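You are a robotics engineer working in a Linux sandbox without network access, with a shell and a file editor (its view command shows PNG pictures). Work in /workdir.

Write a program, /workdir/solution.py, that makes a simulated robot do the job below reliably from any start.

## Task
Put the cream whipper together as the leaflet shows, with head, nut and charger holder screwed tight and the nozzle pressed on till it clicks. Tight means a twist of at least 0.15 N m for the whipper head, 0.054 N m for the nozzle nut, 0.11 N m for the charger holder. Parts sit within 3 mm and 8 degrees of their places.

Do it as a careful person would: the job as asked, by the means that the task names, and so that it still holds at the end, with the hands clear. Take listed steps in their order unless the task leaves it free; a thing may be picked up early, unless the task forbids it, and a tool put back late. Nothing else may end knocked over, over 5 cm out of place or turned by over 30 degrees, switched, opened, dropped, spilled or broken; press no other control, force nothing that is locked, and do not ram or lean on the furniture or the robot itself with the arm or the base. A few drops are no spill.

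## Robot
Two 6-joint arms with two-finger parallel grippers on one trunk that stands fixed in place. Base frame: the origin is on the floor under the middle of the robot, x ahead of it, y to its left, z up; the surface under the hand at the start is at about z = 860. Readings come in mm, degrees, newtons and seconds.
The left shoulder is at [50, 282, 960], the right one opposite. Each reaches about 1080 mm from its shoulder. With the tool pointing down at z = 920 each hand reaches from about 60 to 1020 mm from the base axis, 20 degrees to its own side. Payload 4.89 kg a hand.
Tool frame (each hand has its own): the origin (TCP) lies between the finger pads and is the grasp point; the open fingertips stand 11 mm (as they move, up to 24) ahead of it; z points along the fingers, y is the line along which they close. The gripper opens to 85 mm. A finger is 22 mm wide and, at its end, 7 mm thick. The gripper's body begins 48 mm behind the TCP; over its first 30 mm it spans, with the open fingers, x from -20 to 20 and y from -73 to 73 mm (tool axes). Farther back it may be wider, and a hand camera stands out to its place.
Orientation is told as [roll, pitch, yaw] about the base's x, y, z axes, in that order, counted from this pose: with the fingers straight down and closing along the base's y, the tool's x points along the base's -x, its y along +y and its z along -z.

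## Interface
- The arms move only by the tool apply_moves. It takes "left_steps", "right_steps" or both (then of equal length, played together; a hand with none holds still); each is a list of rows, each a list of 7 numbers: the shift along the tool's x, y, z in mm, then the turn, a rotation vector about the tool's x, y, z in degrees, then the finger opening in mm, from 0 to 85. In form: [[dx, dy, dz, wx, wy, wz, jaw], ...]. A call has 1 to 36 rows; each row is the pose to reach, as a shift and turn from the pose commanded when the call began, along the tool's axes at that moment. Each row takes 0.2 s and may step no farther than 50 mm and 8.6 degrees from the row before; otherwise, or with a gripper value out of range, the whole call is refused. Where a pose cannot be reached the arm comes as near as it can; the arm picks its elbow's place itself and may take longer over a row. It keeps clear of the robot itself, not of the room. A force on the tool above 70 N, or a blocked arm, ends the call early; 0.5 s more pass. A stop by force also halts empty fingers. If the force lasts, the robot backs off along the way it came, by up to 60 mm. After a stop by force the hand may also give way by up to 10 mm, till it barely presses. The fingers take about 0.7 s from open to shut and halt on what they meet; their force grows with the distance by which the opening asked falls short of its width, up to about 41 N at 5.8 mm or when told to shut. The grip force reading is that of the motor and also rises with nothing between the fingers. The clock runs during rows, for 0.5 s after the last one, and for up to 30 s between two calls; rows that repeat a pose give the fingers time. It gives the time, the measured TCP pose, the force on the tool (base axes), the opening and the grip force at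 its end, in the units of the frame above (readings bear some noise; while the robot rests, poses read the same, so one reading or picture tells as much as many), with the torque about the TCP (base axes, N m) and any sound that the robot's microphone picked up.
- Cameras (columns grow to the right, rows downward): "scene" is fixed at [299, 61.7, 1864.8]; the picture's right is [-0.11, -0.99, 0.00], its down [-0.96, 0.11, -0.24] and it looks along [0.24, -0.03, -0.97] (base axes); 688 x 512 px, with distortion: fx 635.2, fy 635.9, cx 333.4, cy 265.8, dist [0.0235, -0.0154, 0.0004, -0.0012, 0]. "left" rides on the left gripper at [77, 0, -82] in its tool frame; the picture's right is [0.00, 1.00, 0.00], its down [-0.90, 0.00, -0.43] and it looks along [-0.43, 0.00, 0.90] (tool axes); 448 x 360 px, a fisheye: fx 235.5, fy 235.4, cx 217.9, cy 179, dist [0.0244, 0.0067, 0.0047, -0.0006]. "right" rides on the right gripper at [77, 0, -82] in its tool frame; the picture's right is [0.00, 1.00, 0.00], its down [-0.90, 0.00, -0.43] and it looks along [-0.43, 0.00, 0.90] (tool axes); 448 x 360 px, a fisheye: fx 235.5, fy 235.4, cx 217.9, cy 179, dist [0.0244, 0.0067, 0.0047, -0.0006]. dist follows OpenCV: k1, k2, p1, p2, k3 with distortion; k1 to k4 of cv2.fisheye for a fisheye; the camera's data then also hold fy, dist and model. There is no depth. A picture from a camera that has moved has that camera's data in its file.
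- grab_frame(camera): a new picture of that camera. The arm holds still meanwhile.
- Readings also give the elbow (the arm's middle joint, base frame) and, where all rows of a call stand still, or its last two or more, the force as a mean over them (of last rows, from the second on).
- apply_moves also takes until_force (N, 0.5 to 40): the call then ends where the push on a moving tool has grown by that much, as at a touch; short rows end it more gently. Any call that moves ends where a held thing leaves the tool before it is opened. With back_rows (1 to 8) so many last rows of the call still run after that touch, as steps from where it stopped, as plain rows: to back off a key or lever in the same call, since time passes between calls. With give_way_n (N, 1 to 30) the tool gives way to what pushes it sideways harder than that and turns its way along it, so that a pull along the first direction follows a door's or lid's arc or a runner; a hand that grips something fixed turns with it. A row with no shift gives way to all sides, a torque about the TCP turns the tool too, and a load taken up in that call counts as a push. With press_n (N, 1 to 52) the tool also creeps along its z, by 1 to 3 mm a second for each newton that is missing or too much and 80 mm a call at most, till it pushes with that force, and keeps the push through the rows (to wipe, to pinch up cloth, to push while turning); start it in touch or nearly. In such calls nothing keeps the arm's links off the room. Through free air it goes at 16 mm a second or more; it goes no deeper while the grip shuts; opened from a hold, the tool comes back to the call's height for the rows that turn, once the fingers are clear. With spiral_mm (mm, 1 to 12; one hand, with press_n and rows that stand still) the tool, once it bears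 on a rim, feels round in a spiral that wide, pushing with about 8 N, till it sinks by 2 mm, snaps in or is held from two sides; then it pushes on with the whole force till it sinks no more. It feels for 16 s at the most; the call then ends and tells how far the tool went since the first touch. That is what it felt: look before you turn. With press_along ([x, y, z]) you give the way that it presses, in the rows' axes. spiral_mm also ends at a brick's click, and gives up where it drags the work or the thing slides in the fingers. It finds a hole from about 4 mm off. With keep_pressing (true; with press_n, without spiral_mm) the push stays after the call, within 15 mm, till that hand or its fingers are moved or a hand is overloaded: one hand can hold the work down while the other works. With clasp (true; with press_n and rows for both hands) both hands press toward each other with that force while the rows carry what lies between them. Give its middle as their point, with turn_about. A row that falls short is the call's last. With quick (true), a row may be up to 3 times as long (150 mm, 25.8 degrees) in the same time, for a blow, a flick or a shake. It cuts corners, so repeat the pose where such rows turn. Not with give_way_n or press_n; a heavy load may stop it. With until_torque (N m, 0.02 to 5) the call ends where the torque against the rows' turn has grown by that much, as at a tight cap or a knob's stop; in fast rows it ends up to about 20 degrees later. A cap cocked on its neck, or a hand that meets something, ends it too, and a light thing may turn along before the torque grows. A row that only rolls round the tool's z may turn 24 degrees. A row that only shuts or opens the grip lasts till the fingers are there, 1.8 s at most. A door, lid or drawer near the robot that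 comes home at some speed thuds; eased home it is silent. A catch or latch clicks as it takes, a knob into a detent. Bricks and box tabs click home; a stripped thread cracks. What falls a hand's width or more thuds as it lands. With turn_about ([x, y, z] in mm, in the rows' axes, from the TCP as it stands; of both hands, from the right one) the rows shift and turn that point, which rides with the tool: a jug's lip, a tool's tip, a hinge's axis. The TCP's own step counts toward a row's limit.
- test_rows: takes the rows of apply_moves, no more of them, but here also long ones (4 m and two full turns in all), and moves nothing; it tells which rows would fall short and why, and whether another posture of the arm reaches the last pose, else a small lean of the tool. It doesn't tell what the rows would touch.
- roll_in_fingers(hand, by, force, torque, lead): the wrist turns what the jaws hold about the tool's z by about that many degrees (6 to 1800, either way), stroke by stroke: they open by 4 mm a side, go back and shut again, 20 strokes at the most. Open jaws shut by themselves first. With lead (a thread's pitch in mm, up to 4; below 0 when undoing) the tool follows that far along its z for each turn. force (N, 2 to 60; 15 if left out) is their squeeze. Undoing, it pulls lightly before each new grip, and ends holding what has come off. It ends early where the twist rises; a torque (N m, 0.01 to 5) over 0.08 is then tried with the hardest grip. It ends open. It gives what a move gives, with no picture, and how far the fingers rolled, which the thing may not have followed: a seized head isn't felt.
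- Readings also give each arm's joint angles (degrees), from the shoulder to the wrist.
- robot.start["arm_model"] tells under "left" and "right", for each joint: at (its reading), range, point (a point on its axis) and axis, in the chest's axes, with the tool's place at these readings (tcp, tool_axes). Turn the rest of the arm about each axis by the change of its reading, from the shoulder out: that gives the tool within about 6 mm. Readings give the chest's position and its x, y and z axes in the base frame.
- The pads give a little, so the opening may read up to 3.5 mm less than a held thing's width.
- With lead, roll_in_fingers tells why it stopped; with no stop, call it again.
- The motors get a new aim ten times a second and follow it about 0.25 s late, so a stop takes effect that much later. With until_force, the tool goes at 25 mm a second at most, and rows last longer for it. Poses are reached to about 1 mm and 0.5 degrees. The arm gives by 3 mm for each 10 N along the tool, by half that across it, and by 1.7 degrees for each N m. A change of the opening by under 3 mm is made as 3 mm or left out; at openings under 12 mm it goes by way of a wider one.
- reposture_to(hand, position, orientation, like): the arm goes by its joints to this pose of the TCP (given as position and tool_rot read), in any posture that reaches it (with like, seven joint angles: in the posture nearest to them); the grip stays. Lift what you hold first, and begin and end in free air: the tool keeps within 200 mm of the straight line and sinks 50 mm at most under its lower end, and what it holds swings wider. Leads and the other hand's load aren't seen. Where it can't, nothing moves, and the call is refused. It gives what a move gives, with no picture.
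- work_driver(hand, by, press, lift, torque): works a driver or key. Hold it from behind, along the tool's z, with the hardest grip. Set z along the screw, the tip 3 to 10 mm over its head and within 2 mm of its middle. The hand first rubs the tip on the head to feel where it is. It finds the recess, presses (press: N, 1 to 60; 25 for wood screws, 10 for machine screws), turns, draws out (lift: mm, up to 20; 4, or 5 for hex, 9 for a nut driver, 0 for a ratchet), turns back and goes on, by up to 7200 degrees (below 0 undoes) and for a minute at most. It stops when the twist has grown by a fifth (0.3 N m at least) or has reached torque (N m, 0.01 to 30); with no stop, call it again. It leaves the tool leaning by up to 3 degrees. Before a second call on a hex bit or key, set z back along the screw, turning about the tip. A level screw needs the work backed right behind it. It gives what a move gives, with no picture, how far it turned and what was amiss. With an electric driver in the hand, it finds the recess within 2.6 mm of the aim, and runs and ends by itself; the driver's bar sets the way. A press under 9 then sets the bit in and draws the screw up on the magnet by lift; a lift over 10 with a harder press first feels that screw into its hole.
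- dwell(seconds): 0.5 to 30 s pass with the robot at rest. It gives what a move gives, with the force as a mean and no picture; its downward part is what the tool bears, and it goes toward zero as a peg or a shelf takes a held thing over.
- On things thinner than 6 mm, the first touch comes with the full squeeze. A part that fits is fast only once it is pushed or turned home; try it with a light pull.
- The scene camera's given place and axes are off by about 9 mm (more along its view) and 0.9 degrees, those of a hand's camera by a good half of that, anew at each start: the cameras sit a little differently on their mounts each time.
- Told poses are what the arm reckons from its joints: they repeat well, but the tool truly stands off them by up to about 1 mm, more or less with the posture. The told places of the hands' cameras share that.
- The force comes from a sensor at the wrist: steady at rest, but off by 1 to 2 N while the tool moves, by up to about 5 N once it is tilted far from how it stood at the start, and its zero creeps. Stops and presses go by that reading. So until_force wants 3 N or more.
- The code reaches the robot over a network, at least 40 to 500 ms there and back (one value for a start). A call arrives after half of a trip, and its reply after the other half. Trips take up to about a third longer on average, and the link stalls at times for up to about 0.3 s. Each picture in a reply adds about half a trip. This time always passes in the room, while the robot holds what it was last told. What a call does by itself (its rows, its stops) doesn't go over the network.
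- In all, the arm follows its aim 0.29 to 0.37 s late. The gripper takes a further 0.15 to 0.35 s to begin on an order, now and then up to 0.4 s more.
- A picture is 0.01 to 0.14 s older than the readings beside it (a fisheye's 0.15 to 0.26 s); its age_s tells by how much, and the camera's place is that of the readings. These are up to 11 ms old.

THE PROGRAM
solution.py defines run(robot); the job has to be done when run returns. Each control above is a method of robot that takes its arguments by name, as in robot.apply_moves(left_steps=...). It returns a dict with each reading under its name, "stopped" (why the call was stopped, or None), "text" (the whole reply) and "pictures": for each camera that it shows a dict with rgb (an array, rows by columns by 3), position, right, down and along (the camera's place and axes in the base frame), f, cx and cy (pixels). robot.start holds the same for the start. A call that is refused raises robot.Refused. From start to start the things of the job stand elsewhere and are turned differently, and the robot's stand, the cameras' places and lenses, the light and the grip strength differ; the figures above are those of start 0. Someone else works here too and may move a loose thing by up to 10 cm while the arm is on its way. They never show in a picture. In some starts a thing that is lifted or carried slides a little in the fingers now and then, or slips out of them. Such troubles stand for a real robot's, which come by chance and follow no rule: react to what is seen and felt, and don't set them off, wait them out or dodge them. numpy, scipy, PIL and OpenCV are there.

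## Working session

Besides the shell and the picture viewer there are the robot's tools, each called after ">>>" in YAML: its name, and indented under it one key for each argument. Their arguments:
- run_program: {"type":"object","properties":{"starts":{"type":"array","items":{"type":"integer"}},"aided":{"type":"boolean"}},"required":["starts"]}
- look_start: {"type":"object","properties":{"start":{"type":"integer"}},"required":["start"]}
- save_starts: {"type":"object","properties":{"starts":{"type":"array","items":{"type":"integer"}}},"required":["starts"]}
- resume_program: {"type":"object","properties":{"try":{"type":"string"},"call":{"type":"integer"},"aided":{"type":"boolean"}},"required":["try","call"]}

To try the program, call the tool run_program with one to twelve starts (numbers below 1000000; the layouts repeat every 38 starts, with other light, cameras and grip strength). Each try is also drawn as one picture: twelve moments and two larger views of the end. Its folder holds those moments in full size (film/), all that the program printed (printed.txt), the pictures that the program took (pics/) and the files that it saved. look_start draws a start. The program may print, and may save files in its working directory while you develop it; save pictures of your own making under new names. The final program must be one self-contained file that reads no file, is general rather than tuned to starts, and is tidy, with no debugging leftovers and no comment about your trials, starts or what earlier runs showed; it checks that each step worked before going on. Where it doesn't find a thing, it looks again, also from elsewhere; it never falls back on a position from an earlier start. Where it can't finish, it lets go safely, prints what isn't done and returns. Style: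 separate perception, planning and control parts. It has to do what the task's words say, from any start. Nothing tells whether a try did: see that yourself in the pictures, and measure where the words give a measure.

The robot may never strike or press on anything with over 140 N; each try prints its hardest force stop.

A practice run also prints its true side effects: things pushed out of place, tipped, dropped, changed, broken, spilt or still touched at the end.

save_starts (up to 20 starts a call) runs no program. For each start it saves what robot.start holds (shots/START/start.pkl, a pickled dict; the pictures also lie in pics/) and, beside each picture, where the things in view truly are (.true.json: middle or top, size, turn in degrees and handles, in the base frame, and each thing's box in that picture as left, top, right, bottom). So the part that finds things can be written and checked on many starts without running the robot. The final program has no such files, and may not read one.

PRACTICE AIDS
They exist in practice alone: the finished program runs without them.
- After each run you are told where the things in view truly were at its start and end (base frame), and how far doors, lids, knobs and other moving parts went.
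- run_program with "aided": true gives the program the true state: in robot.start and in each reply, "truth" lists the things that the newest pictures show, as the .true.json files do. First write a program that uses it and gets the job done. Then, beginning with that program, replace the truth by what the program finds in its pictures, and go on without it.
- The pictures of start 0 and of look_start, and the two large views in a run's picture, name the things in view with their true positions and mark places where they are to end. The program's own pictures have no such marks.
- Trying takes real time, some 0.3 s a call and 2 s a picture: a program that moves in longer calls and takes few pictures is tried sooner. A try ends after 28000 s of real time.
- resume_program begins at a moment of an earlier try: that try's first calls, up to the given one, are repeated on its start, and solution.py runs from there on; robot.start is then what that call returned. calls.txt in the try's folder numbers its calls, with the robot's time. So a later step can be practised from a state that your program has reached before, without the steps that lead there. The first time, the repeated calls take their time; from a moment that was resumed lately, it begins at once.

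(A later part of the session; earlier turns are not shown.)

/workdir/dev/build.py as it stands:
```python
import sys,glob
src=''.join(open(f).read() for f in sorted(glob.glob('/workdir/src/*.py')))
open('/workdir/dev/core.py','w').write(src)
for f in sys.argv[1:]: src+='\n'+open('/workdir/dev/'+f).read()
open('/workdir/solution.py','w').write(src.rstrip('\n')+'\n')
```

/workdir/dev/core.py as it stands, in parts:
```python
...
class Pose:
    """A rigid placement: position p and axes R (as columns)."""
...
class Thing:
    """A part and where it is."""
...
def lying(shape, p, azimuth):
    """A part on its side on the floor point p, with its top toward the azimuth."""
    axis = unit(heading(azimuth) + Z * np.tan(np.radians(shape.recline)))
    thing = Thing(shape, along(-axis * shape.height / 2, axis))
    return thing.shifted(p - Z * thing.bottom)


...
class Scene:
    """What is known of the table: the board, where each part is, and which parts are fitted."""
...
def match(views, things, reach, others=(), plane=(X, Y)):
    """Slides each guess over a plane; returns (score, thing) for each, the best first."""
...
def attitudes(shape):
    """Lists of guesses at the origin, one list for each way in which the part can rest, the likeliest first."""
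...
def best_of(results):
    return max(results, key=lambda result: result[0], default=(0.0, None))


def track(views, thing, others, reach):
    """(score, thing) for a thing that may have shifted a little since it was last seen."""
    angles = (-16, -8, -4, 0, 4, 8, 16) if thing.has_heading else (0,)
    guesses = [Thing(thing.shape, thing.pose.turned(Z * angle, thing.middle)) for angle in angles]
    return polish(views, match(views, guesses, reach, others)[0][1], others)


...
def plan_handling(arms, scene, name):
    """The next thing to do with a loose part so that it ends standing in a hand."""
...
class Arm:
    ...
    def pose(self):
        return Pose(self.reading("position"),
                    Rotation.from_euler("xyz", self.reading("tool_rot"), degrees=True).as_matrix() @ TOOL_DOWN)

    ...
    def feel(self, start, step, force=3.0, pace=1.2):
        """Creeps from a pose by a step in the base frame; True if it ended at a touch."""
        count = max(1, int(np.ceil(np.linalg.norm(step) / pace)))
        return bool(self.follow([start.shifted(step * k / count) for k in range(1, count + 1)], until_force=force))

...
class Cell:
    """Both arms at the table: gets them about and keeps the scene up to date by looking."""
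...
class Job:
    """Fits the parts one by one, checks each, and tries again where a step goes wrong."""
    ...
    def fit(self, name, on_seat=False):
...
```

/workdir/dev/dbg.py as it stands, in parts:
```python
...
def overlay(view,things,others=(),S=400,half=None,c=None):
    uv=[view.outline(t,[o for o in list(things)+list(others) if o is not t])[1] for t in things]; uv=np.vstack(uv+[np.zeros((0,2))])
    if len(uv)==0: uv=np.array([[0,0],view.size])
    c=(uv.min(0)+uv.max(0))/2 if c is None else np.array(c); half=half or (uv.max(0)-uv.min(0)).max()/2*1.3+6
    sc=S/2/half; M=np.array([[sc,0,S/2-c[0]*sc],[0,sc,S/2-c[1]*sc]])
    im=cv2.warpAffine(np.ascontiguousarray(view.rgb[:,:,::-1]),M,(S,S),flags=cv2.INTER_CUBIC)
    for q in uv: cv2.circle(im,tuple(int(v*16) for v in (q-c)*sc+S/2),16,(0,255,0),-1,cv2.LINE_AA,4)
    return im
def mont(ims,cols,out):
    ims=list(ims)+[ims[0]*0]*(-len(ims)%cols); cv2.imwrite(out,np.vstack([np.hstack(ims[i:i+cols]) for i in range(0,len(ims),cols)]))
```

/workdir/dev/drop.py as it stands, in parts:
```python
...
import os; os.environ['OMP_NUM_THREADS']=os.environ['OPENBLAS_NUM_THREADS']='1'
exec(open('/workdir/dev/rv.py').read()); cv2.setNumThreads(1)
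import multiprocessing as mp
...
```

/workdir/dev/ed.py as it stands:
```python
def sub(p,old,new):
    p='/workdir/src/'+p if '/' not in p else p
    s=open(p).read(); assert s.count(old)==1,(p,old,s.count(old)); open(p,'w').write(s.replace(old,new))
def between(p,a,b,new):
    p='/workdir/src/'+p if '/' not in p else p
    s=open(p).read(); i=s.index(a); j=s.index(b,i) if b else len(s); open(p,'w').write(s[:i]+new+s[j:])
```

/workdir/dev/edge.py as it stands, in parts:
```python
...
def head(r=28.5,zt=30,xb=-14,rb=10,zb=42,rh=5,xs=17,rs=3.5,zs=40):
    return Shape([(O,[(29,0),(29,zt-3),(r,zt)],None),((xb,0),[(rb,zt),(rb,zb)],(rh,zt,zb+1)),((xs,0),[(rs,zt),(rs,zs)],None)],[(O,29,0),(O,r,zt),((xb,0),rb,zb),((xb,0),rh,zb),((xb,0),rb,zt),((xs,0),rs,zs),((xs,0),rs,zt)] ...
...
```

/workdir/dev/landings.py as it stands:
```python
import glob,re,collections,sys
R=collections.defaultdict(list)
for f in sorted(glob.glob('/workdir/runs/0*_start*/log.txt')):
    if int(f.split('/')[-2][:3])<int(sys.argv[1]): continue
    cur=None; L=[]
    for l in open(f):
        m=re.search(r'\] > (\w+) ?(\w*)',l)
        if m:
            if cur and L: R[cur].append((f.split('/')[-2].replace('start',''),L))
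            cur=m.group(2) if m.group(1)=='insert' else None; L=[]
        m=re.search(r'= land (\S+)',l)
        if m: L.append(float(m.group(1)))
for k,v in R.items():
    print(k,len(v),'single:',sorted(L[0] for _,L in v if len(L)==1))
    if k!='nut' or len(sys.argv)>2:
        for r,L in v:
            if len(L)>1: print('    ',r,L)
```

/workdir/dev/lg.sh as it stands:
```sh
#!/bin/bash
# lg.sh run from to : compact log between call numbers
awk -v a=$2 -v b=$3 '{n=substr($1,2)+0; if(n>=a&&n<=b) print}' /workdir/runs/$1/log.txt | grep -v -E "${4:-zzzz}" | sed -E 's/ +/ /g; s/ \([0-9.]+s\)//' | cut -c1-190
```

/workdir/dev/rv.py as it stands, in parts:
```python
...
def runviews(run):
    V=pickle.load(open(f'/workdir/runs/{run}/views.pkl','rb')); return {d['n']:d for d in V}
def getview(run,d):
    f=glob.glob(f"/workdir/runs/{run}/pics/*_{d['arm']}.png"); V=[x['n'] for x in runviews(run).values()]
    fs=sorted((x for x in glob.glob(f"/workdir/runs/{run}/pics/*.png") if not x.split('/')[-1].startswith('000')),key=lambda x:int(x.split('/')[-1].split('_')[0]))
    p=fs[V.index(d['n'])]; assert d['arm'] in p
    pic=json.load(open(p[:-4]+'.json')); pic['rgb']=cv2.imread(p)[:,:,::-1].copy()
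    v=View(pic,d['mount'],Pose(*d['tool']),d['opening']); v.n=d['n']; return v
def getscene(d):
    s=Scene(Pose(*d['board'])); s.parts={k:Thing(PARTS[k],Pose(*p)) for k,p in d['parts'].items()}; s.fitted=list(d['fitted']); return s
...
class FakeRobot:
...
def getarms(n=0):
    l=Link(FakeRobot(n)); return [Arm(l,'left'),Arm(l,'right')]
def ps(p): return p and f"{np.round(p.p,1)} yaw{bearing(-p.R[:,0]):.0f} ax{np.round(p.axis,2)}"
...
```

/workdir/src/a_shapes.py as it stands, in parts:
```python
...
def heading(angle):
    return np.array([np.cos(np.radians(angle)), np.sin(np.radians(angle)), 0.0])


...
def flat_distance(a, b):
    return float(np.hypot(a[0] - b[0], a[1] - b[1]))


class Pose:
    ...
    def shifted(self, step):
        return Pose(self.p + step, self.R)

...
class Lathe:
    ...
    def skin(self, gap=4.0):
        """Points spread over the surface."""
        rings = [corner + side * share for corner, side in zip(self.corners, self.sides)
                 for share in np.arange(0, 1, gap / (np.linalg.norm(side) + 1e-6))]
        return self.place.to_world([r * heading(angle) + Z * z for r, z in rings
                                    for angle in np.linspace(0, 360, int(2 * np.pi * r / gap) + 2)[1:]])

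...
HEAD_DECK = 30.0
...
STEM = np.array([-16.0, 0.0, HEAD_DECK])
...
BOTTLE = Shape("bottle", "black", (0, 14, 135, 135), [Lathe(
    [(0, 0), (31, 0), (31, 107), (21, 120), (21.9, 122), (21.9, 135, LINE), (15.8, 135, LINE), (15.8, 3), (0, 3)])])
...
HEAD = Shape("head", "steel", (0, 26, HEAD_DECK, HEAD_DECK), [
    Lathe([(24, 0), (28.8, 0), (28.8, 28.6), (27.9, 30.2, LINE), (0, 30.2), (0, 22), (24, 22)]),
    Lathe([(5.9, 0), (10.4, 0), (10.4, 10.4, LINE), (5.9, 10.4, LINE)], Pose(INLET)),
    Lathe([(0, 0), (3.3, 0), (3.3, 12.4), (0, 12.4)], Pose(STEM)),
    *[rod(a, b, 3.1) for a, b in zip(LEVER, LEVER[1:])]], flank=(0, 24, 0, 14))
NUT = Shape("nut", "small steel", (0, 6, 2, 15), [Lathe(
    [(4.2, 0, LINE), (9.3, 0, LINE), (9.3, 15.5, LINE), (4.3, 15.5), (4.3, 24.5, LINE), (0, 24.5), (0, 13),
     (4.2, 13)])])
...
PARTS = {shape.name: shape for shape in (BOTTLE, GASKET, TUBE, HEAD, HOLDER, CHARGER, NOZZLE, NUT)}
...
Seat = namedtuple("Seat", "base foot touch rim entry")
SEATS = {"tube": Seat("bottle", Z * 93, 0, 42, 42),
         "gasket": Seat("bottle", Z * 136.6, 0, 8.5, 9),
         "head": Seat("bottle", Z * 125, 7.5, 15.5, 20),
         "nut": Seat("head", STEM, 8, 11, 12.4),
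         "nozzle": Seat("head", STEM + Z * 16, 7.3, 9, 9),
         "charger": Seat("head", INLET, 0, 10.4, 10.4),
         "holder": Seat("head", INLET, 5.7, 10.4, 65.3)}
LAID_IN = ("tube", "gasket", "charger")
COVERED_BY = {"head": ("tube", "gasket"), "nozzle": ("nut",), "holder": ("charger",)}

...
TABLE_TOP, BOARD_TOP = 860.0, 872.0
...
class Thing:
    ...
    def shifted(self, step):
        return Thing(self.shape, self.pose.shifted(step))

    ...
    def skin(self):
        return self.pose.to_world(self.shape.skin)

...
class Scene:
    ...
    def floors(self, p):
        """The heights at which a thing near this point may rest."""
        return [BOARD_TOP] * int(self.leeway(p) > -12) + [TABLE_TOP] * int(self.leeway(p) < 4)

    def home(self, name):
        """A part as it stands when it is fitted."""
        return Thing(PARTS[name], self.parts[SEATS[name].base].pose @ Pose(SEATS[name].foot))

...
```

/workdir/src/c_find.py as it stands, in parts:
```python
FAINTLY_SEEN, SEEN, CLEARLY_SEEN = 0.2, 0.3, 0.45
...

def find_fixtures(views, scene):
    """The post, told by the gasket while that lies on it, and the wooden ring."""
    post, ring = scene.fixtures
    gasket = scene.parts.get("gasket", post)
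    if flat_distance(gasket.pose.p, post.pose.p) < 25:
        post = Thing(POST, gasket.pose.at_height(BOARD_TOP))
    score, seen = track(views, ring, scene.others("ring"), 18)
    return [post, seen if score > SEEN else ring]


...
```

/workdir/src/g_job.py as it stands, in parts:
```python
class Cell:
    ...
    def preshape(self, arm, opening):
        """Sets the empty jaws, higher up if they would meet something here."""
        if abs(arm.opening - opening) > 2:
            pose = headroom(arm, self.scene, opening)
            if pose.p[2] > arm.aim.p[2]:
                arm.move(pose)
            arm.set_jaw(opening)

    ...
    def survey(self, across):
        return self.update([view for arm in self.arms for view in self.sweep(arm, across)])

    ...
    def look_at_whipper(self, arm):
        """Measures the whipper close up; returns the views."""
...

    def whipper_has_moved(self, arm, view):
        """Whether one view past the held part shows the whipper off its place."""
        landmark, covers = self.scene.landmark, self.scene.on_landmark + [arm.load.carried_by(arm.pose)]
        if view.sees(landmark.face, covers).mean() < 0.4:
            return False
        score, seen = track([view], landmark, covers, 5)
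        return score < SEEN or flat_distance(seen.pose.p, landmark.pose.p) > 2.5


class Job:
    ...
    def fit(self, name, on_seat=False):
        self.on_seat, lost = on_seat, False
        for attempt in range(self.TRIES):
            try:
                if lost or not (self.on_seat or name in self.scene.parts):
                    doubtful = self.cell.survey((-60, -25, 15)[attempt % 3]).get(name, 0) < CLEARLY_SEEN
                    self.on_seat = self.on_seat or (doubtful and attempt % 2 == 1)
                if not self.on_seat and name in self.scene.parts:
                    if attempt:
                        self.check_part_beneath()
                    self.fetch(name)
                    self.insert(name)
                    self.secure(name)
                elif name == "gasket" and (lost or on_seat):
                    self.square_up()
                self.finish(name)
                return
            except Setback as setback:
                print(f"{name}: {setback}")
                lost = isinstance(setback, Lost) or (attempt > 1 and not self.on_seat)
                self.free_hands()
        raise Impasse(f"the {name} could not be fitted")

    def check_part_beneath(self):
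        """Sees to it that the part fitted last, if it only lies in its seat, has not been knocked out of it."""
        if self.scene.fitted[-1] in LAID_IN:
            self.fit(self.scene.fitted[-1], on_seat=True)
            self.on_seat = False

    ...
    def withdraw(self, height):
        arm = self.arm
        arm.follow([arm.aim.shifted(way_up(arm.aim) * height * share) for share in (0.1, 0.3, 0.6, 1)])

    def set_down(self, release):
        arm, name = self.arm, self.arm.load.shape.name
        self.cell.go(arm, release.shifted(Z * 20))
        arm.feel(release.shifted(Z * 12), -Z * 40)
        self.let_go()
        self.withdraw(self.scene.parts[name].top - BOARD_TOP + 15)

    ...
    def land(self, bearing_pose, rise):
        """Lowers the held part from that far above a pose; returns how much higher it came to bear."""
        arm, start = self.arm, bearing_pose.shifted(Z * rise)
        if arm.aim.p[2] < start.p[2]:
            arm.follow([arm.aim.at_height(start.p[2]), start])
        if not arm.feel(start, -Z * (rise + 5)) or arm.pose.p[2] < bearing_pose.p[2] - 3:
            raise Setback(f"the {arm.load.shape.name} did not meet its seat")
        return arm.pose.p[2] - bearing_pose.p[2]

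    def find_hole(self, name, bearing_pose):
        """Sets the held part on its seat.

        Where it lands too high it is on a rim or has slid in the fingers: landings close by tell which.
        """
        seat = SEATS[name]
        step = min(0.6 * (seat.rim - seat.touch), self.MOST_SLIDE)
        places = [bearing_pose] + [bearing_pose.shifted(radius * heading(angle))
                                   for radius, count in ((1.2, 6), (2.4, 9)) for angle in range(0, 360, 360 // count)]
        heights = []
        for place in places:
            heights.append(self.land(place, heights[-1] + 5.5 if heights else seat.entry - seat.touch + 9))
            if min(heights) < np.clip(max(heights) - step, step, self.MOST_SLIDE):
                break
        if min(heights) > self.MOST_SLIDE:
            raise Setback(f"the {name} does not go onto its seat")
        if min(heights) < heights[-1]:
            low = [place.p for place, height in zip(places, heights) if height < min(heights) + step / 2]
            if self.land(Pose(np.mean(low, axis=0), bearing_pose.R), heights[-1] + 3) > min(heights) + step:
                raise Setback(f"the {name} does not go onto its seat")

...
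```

```bash
cd /workdir && python3 - <<'E'
exec(open('/workdir/dev/ed.py').read())
sub('a_shapes.py','"nut": Seat("head", STEM, 8, 11, 12.4),','"nut": Seat("head", STEM, 8, 12.4, 12.4),')
sub('a_shapes.py','LAID_IN = ("tube", "gasket", "charger")\n','LAID_IN, SHALLOW = ("tube", "gasket", "charger"), ("nut", "nozzle")\n')
sub('g_job.py','''        if not arm.feel(start, -Z * (rise + 5)) or arm.pose.p[2] < bearing_pose.p[2] - 3:''','''        if not arm.feel(start, -Z * (rise + 6.5)) or arm.pose.p[2] < bearing_pose.p[2] - 4.5:''')
between('g_job.py','''        Where it lands too high it is on a rim''','''        if min(heights) > self.MOST_SLIDE:''','''        Where it lands too high it is on a rim or has slid in the fingers: landings close by tell which.
        A shallow seat differs from its rim by less than a slide, so there the rim is felt first.
        """
        seat, heights = SEATS[name], []
        step = min(0.6 * (seat.rim - seat.touch), self.MOST_SLIDE)
        rings = [(3, 1)] * (name in SHALLOW) + [(0, 1), (1.2, 6), (2.4, 9)]
        places = [bearing_pose.shifted(radius * heading(angle))
                  for radius, count in rings for angle in range(0, 360, 360 // count)]
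        for place in places:
            heights.append(self.land(place, heights[-1] + 5.5 if heights else seat.entry - seat.touch + 9))
            rim = max(heights + [2 * step] * (name not in SHALLOW))
            if min(heights) < min(rim - step, self.MOST_SLIDE):
                break
''')
E
python3 dev/build.py dbg.py log.py && python3 dev/check.py
cat > /tmp/deck.py <<'E'
exec(open('/workdir/dev/rv.py').read())
run='048_start72'; V=runviews(run); ns=sorted(V); print([n for n in ns if 340<n<430])
ims=[]
for pair in ((355,357),(370,372),(395,397)):
    vs=[getview(run,V[n]) for n in pair if n in V]; nx=V[ns[ns.index(pair[1])+1]]; sc=getscene(nx); head=sc.parts['head']
    t=time.time(); res=[]
    for g in attitudes(NUT):
        placed=[x.shifted(head.pose.p+Z*HEAD_DECK) for x in g]
        r=match(vs,placed,28,[head]); res+= [track(vs,th,[head],3) for _,th in r[:3]]
    for s,th in res: print(pair,round(s,2),np.round(th.middle,1),np.round(th.pose.axis,2))
    print(time.time()-t)
    th=best_of(res)[1]; ims+=[overlay(v,[th,head],S=400) for v in vs]
mont(ims,2,'/tmp/deck.png')
E
python3 /tmp/deck.py
```

```text
checked 2215 lines
[355, 357, 370, 372, 381, 383, 385, 388, 390, 392, 395, 397, 407, 409, 411, 414, 416, 418, 421, 423]
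(355, 357) 0.24 [ 631.3 -263.1 1039.2] [0. 0. 1.]
(355, 357) 0.32 [ 632.9 -258.9 1036.3] [0.98 0.19 0.  ]
(355, 357) 0.23 [ 640.6 -237.2 1036.3] [0.03 1.   0.  ]
(355, 357) 0.27 [ 627.9 -249.6 1036.3] [-0.14  0.99  0.  ]
1.3498361110687256
(370, 372) 0.28 [ 638.4 -233.9 1039.2] [0. 0. 1.]
(370, 372) 0.47 [ 636.5 -265.8 1036.3] [0.93 0.36 0.  ]
(370, 372) 0.47 [ 636.5 -265.8 1036.3] [0.93 0.36 0.  ]
(370, 372) 0.3 [ 630.8 -260.9 1036.3] [-0.57  0.82  0.  ]
1.2534127235412598
(395, 397) 0.27 [ 638.5 -233.8 1039.2] [0. 0. 1.]
(395, 397) 0.43 [ 636.4 -265.7 1036.3] [0.94 0.35 0.  ]
(395, 397) 0.43 [ 636.4 -265.7 1036.3] [0.94 0.35 0.  ]
(395, 397) 0.28 [ 636.5 -266.6 1036.3] [ 0.63 -0.77  0.  ]
1.2523319721221924
```

View /tmp/deck.png

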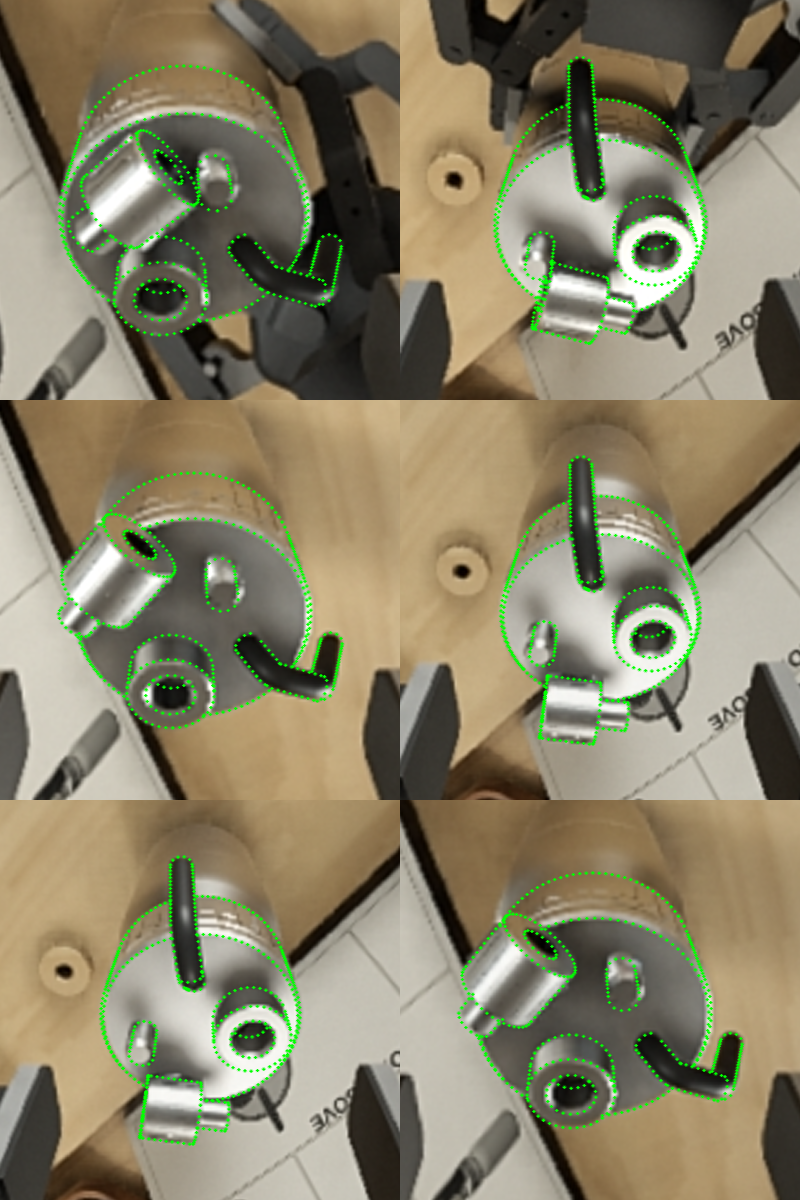

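```bash
cd /workdir && python3 - <<'E'
exec(open('/workdir/dev/ed.py').read())
sub('a_shapes.py','''        """The heights at which a thing near this point may rest."""
''','''        """The heights at which a thing near this point may rest."""
        if p[2] > BOARD_TOP + BOTTLE.height:
            return [self.home("head").pose.p[2] + HEAD_DECK]
''')
sub('c_find.py','''def find_fixtures(views, scene):''','''def search_head(views, scene, name):
    """(score, thing) for a part that has come to rest on the whipper's head, beside its seat."""
    others, deck = scene.others(name), scene.parts["head"].pose.p + Z * HEAD_DECK
    results = [track(views, lead, others, 3) for guesses in attitudes(PARTS[name])
               for _, lead in match(views, [guess.shifted(deck) for guess in guesses], HEAD.radius, others)[:3]]
    return best_of(result for result in results if flat_distance(result[1].middle, scene.home(name).middle) > 8)


def find_fixtures(views, scene):''')
sub('g_job.py','''    def whipper_has_moved(self, arm, view):''','''    def look_on_head(self, arm, name, least):
        """Enters a loose part as resting on the whipper's head if it shows that well there."""
        self.preshape(arm, 70)
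        score, seen = search_head(self.look_at_whipper(arm), self.scene, name)
        if score > least:
            self.scene.parts[name] = seen

    def whipper_has_moved(self, arm, view):''')
sub('g_job.py','''                    doubtful = self.cell.survey((-60, -25, 15)[attempt % 3]).get(name, 0) < CLEARLY_SEEN
                    self.on_seat = self.on_seat or (doubtful and attempt % 2 == 1)
''','''                    self.look_for(name, attempt)
''')
sub('g_job.py','''    def check_part_beneath(self):''','''    def look_for(self, name, attempt):
        """Looks the table over; a part that doesn't show clearly is sought on its seat and on the head by turns."""
        score = self.cell.survey((-60, -25, 15)[attempt % 3]).get(name, 0)
        if score < CLEARLY_SEEN and not self.on_seat:
            self.on_seat = attempt % 2 == 1
            if not self.on_seat and SEATS[name].base == "head":
                self.cell.look_on_head(self.arm, name, max(score, SEEN))

    def check_part_beneath(self):''')
sub('g_job.py','''        self.withdraw(self.scene.parts[name].top - BOARD_TOP + 15)''','''        self.withdraw(np.ptp(self.scene.parts[name].skin[:, 2]) + 15)''')
E
ls dev/*.py | tr '\n' ' '; grep -l "views.pkl" dev/x*.py dev/res*.py 2>/dev/null; sed -n 375,380p runs/048_start72/calls.txt | cut -c1-150
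```

```text
dev/ba.py dev/bench.py dev/bl.py dev/build.py dev/check.py dev/collect.py dev/core.py dev/dbg.py dev/drop.py dev/e1.py dev/e2.py dev/e3.py dev/ed.py dev/edge.py dev/fit2.py dev/fit3.py dev/fitdims.py dev/gs.py dev/gt.py dev/held.py dev/hidden.py dev/inj.py dev/inj2.py dev/inj3.py dev/landings.py dev/lib.py dev/log.py dev/mkbench.py dev/mont.py dev/off.py dev/pt.py dev/rv.py dev/slips.py dev/solution_040.py dev/solution_044.py dev/st.py dev/survey.py dev/sv.py dev/t1.py dev/t2.py dev/t3.py dev/t4.py dev/vis.py dev/x.py dev/x_cal.py 375 857.2 s apply_moves
376 862.0 s apply_moves
377 863.8 s apply_moves
378 865.5 s apply_moves
379 868.1 s apply_moves
380 871.3 s apply_moves
```

```bash
cd /workdir && cat dev/x.py | head -30; python3 - <<'E'
exec(open('/workdir/dev/rv.py').read())
V=runviews('048_start72'); d=V[381]; s=getscene(d); print(s.fitted,list(s.parts))
st=dict(board=[np.round(x,5).tolist() for x in d['board']],parts={k:[np.round(x,5).tolist() for x in p] for k,p in d['parts'].items()},fitted=d['fitted'],mounts=[np.round([x for x in V.values() if x['arm']==a][-1]['mount'],3).tolist() for a in('left','right')])
open('/workdir/dev/x_res.py','w').write(f'''
_ST={st}
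def _run(robot):
    robot.start.setdefault('arm_model',{FakeRobot(72).start['arm_model']!r})
    cell=Cell(robot); s=cell.scene=Scene(Pose(*_ST['board'])); s.parts={{k:Thing(PARTS[k],Pose(*p)) for k,p in _ST['parts'].items()}}; s.fitted=list(_ST['fitted'])
    for a,m in zip(cell.arms,_ST['mounts']): a.mount=np.array(m); a.jaw=min(a.opening,85)
    job=Job(cell); job.arm=cell.arms[1]; Job.TRIES=5
    job.fit('nut'); job.fit('nozzle')
''')
arms=getarms(72); s.parts['nut']=lying(NUT,np.array([636.5,-265.8,1027]),21)
p=plan_handling(arms,s,'nut'); print(p.merit,p.arm.name,ps(p.grasp),ps(p.release))
s.parts['nut']=lying(NUT,np.array([632.9,-258.9,1027]),11)
p=plan_handling(arms,s,'nut'); print(p.merit,p.arm.name,ps(p.grasp),ps(p.release))
E
python3 dev/build.py dbg.py log.py x_res.py && python3 dev/check.py
```

```text
def run(robot):
    link=Link(robot); L,R=Arm(link,'left'),Arm(link,'right'); data=[]; T={}
    def note():
        for t in link.readings.get('truth') or []: T[t['name']]=t
    def shot(a,tag):
        name=a.name if a else 'scene'
        pic=link.call('grab_frame',camera=name)['pictures'][name]; note()
        data.append(dict(tag=tag,arm=name,pic=pic,tool=a and (a.pose.p,a.pose.R),opening=a.opening if a else 0,truth={k:dict(v) for k,v in T.items()}))
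    def home(a):
        s=1 if a.name=='left' else -1
        a.move(a.aim.at_height(max(1130,a.pose.p[2])),tool_pose([330,s*450,1200],0))
    def neutral(a,p):
        return a.kinematics.solve(tool_pose(p,0))[5]*(-1 if a.name=='left' else 1)
    def roll(a,yaw):
        d=bearing(-a.aim.R[:,0]); n=neutral(a,a.aim.p); d=wrap(d-n)-wrap(yaw-n)
        a.follow(spin(a,d,23))
    note()
    try:
        home(L); home(R); shot(None,'scene')
        b=T['dairy board']; board=upright([*b['centre'][:2],872],b['yaw']); bp=np.array(T['whipper bottle']['centre'])
        for a,s in ((L,-1),(R,1)):
            for i,al in enumerate((330,200,65)):
                g=tool_pose(board.to_world([s*al,0,203]),board.yaw+90)
                a.move(*([g.at_height(1130)] if i==0 else []),g); shot(a,'survey')
            p=[*bp[:2],1042]; n=neutral(a,p); g=tool_pose(p,n); a.move(g.at_height(1075),g)
            for y in (0,-120,120):
                if y: roll(a,n+y)
                shot(a,'bottle')
            a.move(a.aim.at_height(1075))
            for k,nm in NAMES.items():
['bottle', 'tube', 'gasket', 'head'] ['bottle', 'tube', 'gasket', 'head', 'holder', 'charger', 'nozzle']
3.1774791653124477 right [ 639.4 -273.4 1054.3] yaw-69 ax[-0.12  0.32 -0.94] [ 486.9 -355.3  899.3] yaw-12 ax[-0.33  0.07 -0.94]
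0.5142660488996467 right [ 636.3 -276.1 1054. ] yaw-79 ax[-0.11  0.56 -0.82] [ 496.2 -357.3  899. ] yaw-12 ax[-0.56  0.12 -0.82]
checked 2239 lines
```

>>> resume_program:
  try: "runs/048_start72"
  call: 378
  aided: true

```text
start 72: the program ran to its end; ended at 1446 s after 255 calls; force stops 0; side effects: none; picture: runs/049_start72/film.png
truly, at the start (base frame, mm): whipper bottle middle [601.0, -271.0, 939.0], turned 93.0 degrees; measuring tube middle [484.0, -283.0, 898.0], turned 179.0 degrees; head gasket middle [573.0, 33.0, 892.0], turned -102.0 degrees; gas charger middle [590.0, -439.0, 904.0], turned 77.0 degrees; whipper head middle [628.0, -73.0, 894.0], turned 157.0 degrees; nozzle nut middle [404.0, -394.0, 881.0], turned 160.0 degrees; piping nozzle middle [512.0, -35.0, 880.0], turned 107.0 degrees; charger holder middle [485.0, -148.0, 886.0], turned -138.0 degrees; walnut middle [687.0, -530.0, 879.0], turned 131.0 degrees; walnut middle [682.0, -569.0, 880.0], turned 84.0 degrees; walnut middle [676.0, -608.0, 880.0], turned 100.0 degrees; walnut middle [738.0, -536.0, 880.0], turned 109.0 degrees; walnut middle [717.0, -577.0, 879.0], turned 120.0 degrees; walnut middle [708.0, -614.0, 879.0], turned 93.0 degrees; nut tray middle [726.0, -574.0, 875.0], turned 78.0 degrees; dairy board middle [575.0, -193.0, 875.0], turned -102.0 degrees
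truly, at the end (base frame, mm): whipper bottle middle [628.0, -242.0, 939.0], turned 87.0 degrees; gas charger middle [590.0, -439.0, 904.0], turned 77.0 degrees; whipper head middle [623.0, -235.0, 1019.0], turned 34.0 degrees; nozzle nut middle [614.0, -251.0, 1040.0], turned -143.0 degrees; piping nozzle middle [614.0, -251.0, 1062.0], turned 120.0 degrees; charger holder middle [482.0, -148.0, 886.0], turned -178.0 degrees; leaflet middle [811.0, -244.0, 993.0], turned -102.0 degrees; dairy board middle [575.0, -192.0, 875.0], turned -102.0 degrees; walnut middle [687.0, -530.0, 879.0], turned 131.0 degrees; walnut middle [738.0, -536.0, 880.0], turned 109.0 degrees; juice glass middle [818.0, 30.0, 903.0], turned 78.0 degrees; walnut middle [682.0, -569.0, 880.0], turned 84.0 degrees; walnut middle [772.0, -543.0, 879.0], turned 103.0 degrees; walnut middle [717.0, -577.0, 879.0], turned 120.0 degrees; nut tray middle [726.0, -574.0, 875.0], turned 78.0 degrees; walnut middle [676.0, -608.0, 880.0], turned 100.0 degrees
nut: the nut has slipped out
END 255 1445.8 nozzle
```

```bash
cd /workdir; dev/lg.sh 049_start72 0 255 'recognise|mv |track|find_whip|search|plan_(re|asc|ins|st)|TRUTH' | head -70; python3 dev/landings.py 49 1
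```

```text
[0 0] > fit nut
[0 0] > survey
[20 905] > handle nut
[20 905] plan_handling nut right merit 3.2 [ 639.1 -273.5 1054.3] yaw-70 ax[-0.12 0.32 -0.94] -> [ 486.9 -355.3 899.3] yaw-12 ax[-0.33 0.07 -0.94]
[26 920] plan_handling nut right merit 3.1 [ 639.5 -273.2 1054.3] yaw-67 ax[-0.13 0.32 -0.94] -> [ 486.9 -355.3 899.3] yaw-12 ax[-0.33 0.07 -0.94]
[32 931] > set_down
[37 943] > handle nut
[37 943] plan_handling nut right merit 13.7 [ 481.3 -343. 900.8] yaw-102 ax[-0.1 -0.49 -0.87] -> [ 483.6 -371.2 895. ] yaw-75 ax[-0.22 0.84 -0.5 ]
[44 958] plan_handling nut right merit 13.7 [ 482.2 -342.9 899.5] yaw-103 ax[-0.12 -0.49 -0.87] -> [ 483.7 -371.2 895. ] yaw-75 ax[-0.22 0.84 -0.5 ]
[50 973] > set_down
[55 985] > handle nut
[55 985] plan_handling nut right merit 16.0 [ 478.8 -353.7 902.4] yaw140 ax[ 0. 0. -1.] -> None
[64 1003] plan_handling nut right merit 16.0 [ 478.4 -352.7 901.4] yaw140 ax[ 0. 0. -1.] -> None
[70 1019] > insert nut
[71 1023] !! in insert the nut has slipped out
[71 1023] > free_hands
[72 1025] > survey
[86 1046] > handle nut
[86 1046] plan_handling nut right merit 13.5 [ 542.6 -217.2 901.4] yaw-0 ax[ 0. 0. -1.] -> None
[95 1077] plan_handling nut right merit 13.3 [ 541.8 -217.7 901.4] yaw-0 ax[ 0. 0. -1.] -> None
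[101 1088] > insert nut
[105 1103] = land 3.6
[107 1108] = land -0.1
[107 1108] > secure nut
[112 1121] > steady
[180 1284] > finish nut
[185 1295] > touch_top nut
[189 1306] = touch_top 0.8
[190 1307] > tighten nut
[199 1324] > free_hands
[204 1333] > fit nozzle
[204 1333] > handle nozzle
[204 1333] plan_handling nozzle right merit 11.8 [516.1 -36. 899.5] yaw112 ax[-0.18 0.47 -0.87] -> [554.3 -56.9 895. ] yaw150 ax[ 0.75 -0.43 -0.5 ]
[214 1357] plan_handling nozzle right merit 11.8 [515.5 -37.6 899.5] yaw112 ax[-0.18 0.47 -0.87] -> [554.3 -56.9 895. ] yaw150 ax[ 0.75 -0.43 -0.5 ]
[220 1372] > set_down
[225 1384] > handle nozzle
[225 1384] plan_handling nozzle right merit 14.1 [571.1 -66.5 906. ] yaw20 ax[ 0. 0. -1.] -> None
[234 1404] plan_handling nozzle right merit 14.1 [571.9 -66.8 906. ] yaw20 ax[ 0. 0. -1.] -> None
[240 1417] > insert nozzle
[244 1427] = land 1.7
[246 1431] = land 0.5
[246 1431] > secure nozzle
[250 1437] > finish nozzle
[255 1446] gauge [253, 255] 0.60 nozzle [ 613.7 -250.9 1042.9] yaw-15 tilt0.7 | true d[-0.5 0.3] z[1043.0, 1081.0] tilt0
[255 1446] END ['bottle', 'tube', 'gasket', 'head', 'nut', 'nozzle']
nut 1 single: []
     049_72 [3.6, -0.1]
nozzle 1 single: []
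     049_72 [1.7, 0.5]
```

```bash
cd /workdir && python3 dev/build.py && python3 dev/check.py && awk 'length>120' solution.py | wc -l; grep -n -i -E "truth|debug|pickle|open\(|TODO|start [0-9]|run [0-9]" solution.py; cp solution.py dev/solution_050.py; rm -rf dev/src_050; cp -r src dev/src_050; ls runs | sed 's/.*start//' | sort -nu | tr '\n' ' '; df -h /workdir | tail -1
```

```text
checked 2239 lines
0
0 1 20 21 22 23 24 25 26 27 28 29 30 31 32 33 34 35 36 37 38 39 40 41 42 43 44 45 46 47 48 49 50 51 52 53 54 55 56 57 58 59 60 62 64 72 75 76 77 78 80 82 83 86 88 114 115 116 117 118 119 120 121 122 123 124 125 126 127 128 129 130 131 132 133 152 153 154 155 156 157 158 159 160 161 162 163 164 165 166 167 168 169 170 171 190 191 192 193 194 195 196 197 198 199 200 201 202 203 204 /dev/vda        252G  7.5G   74G  10% /
```

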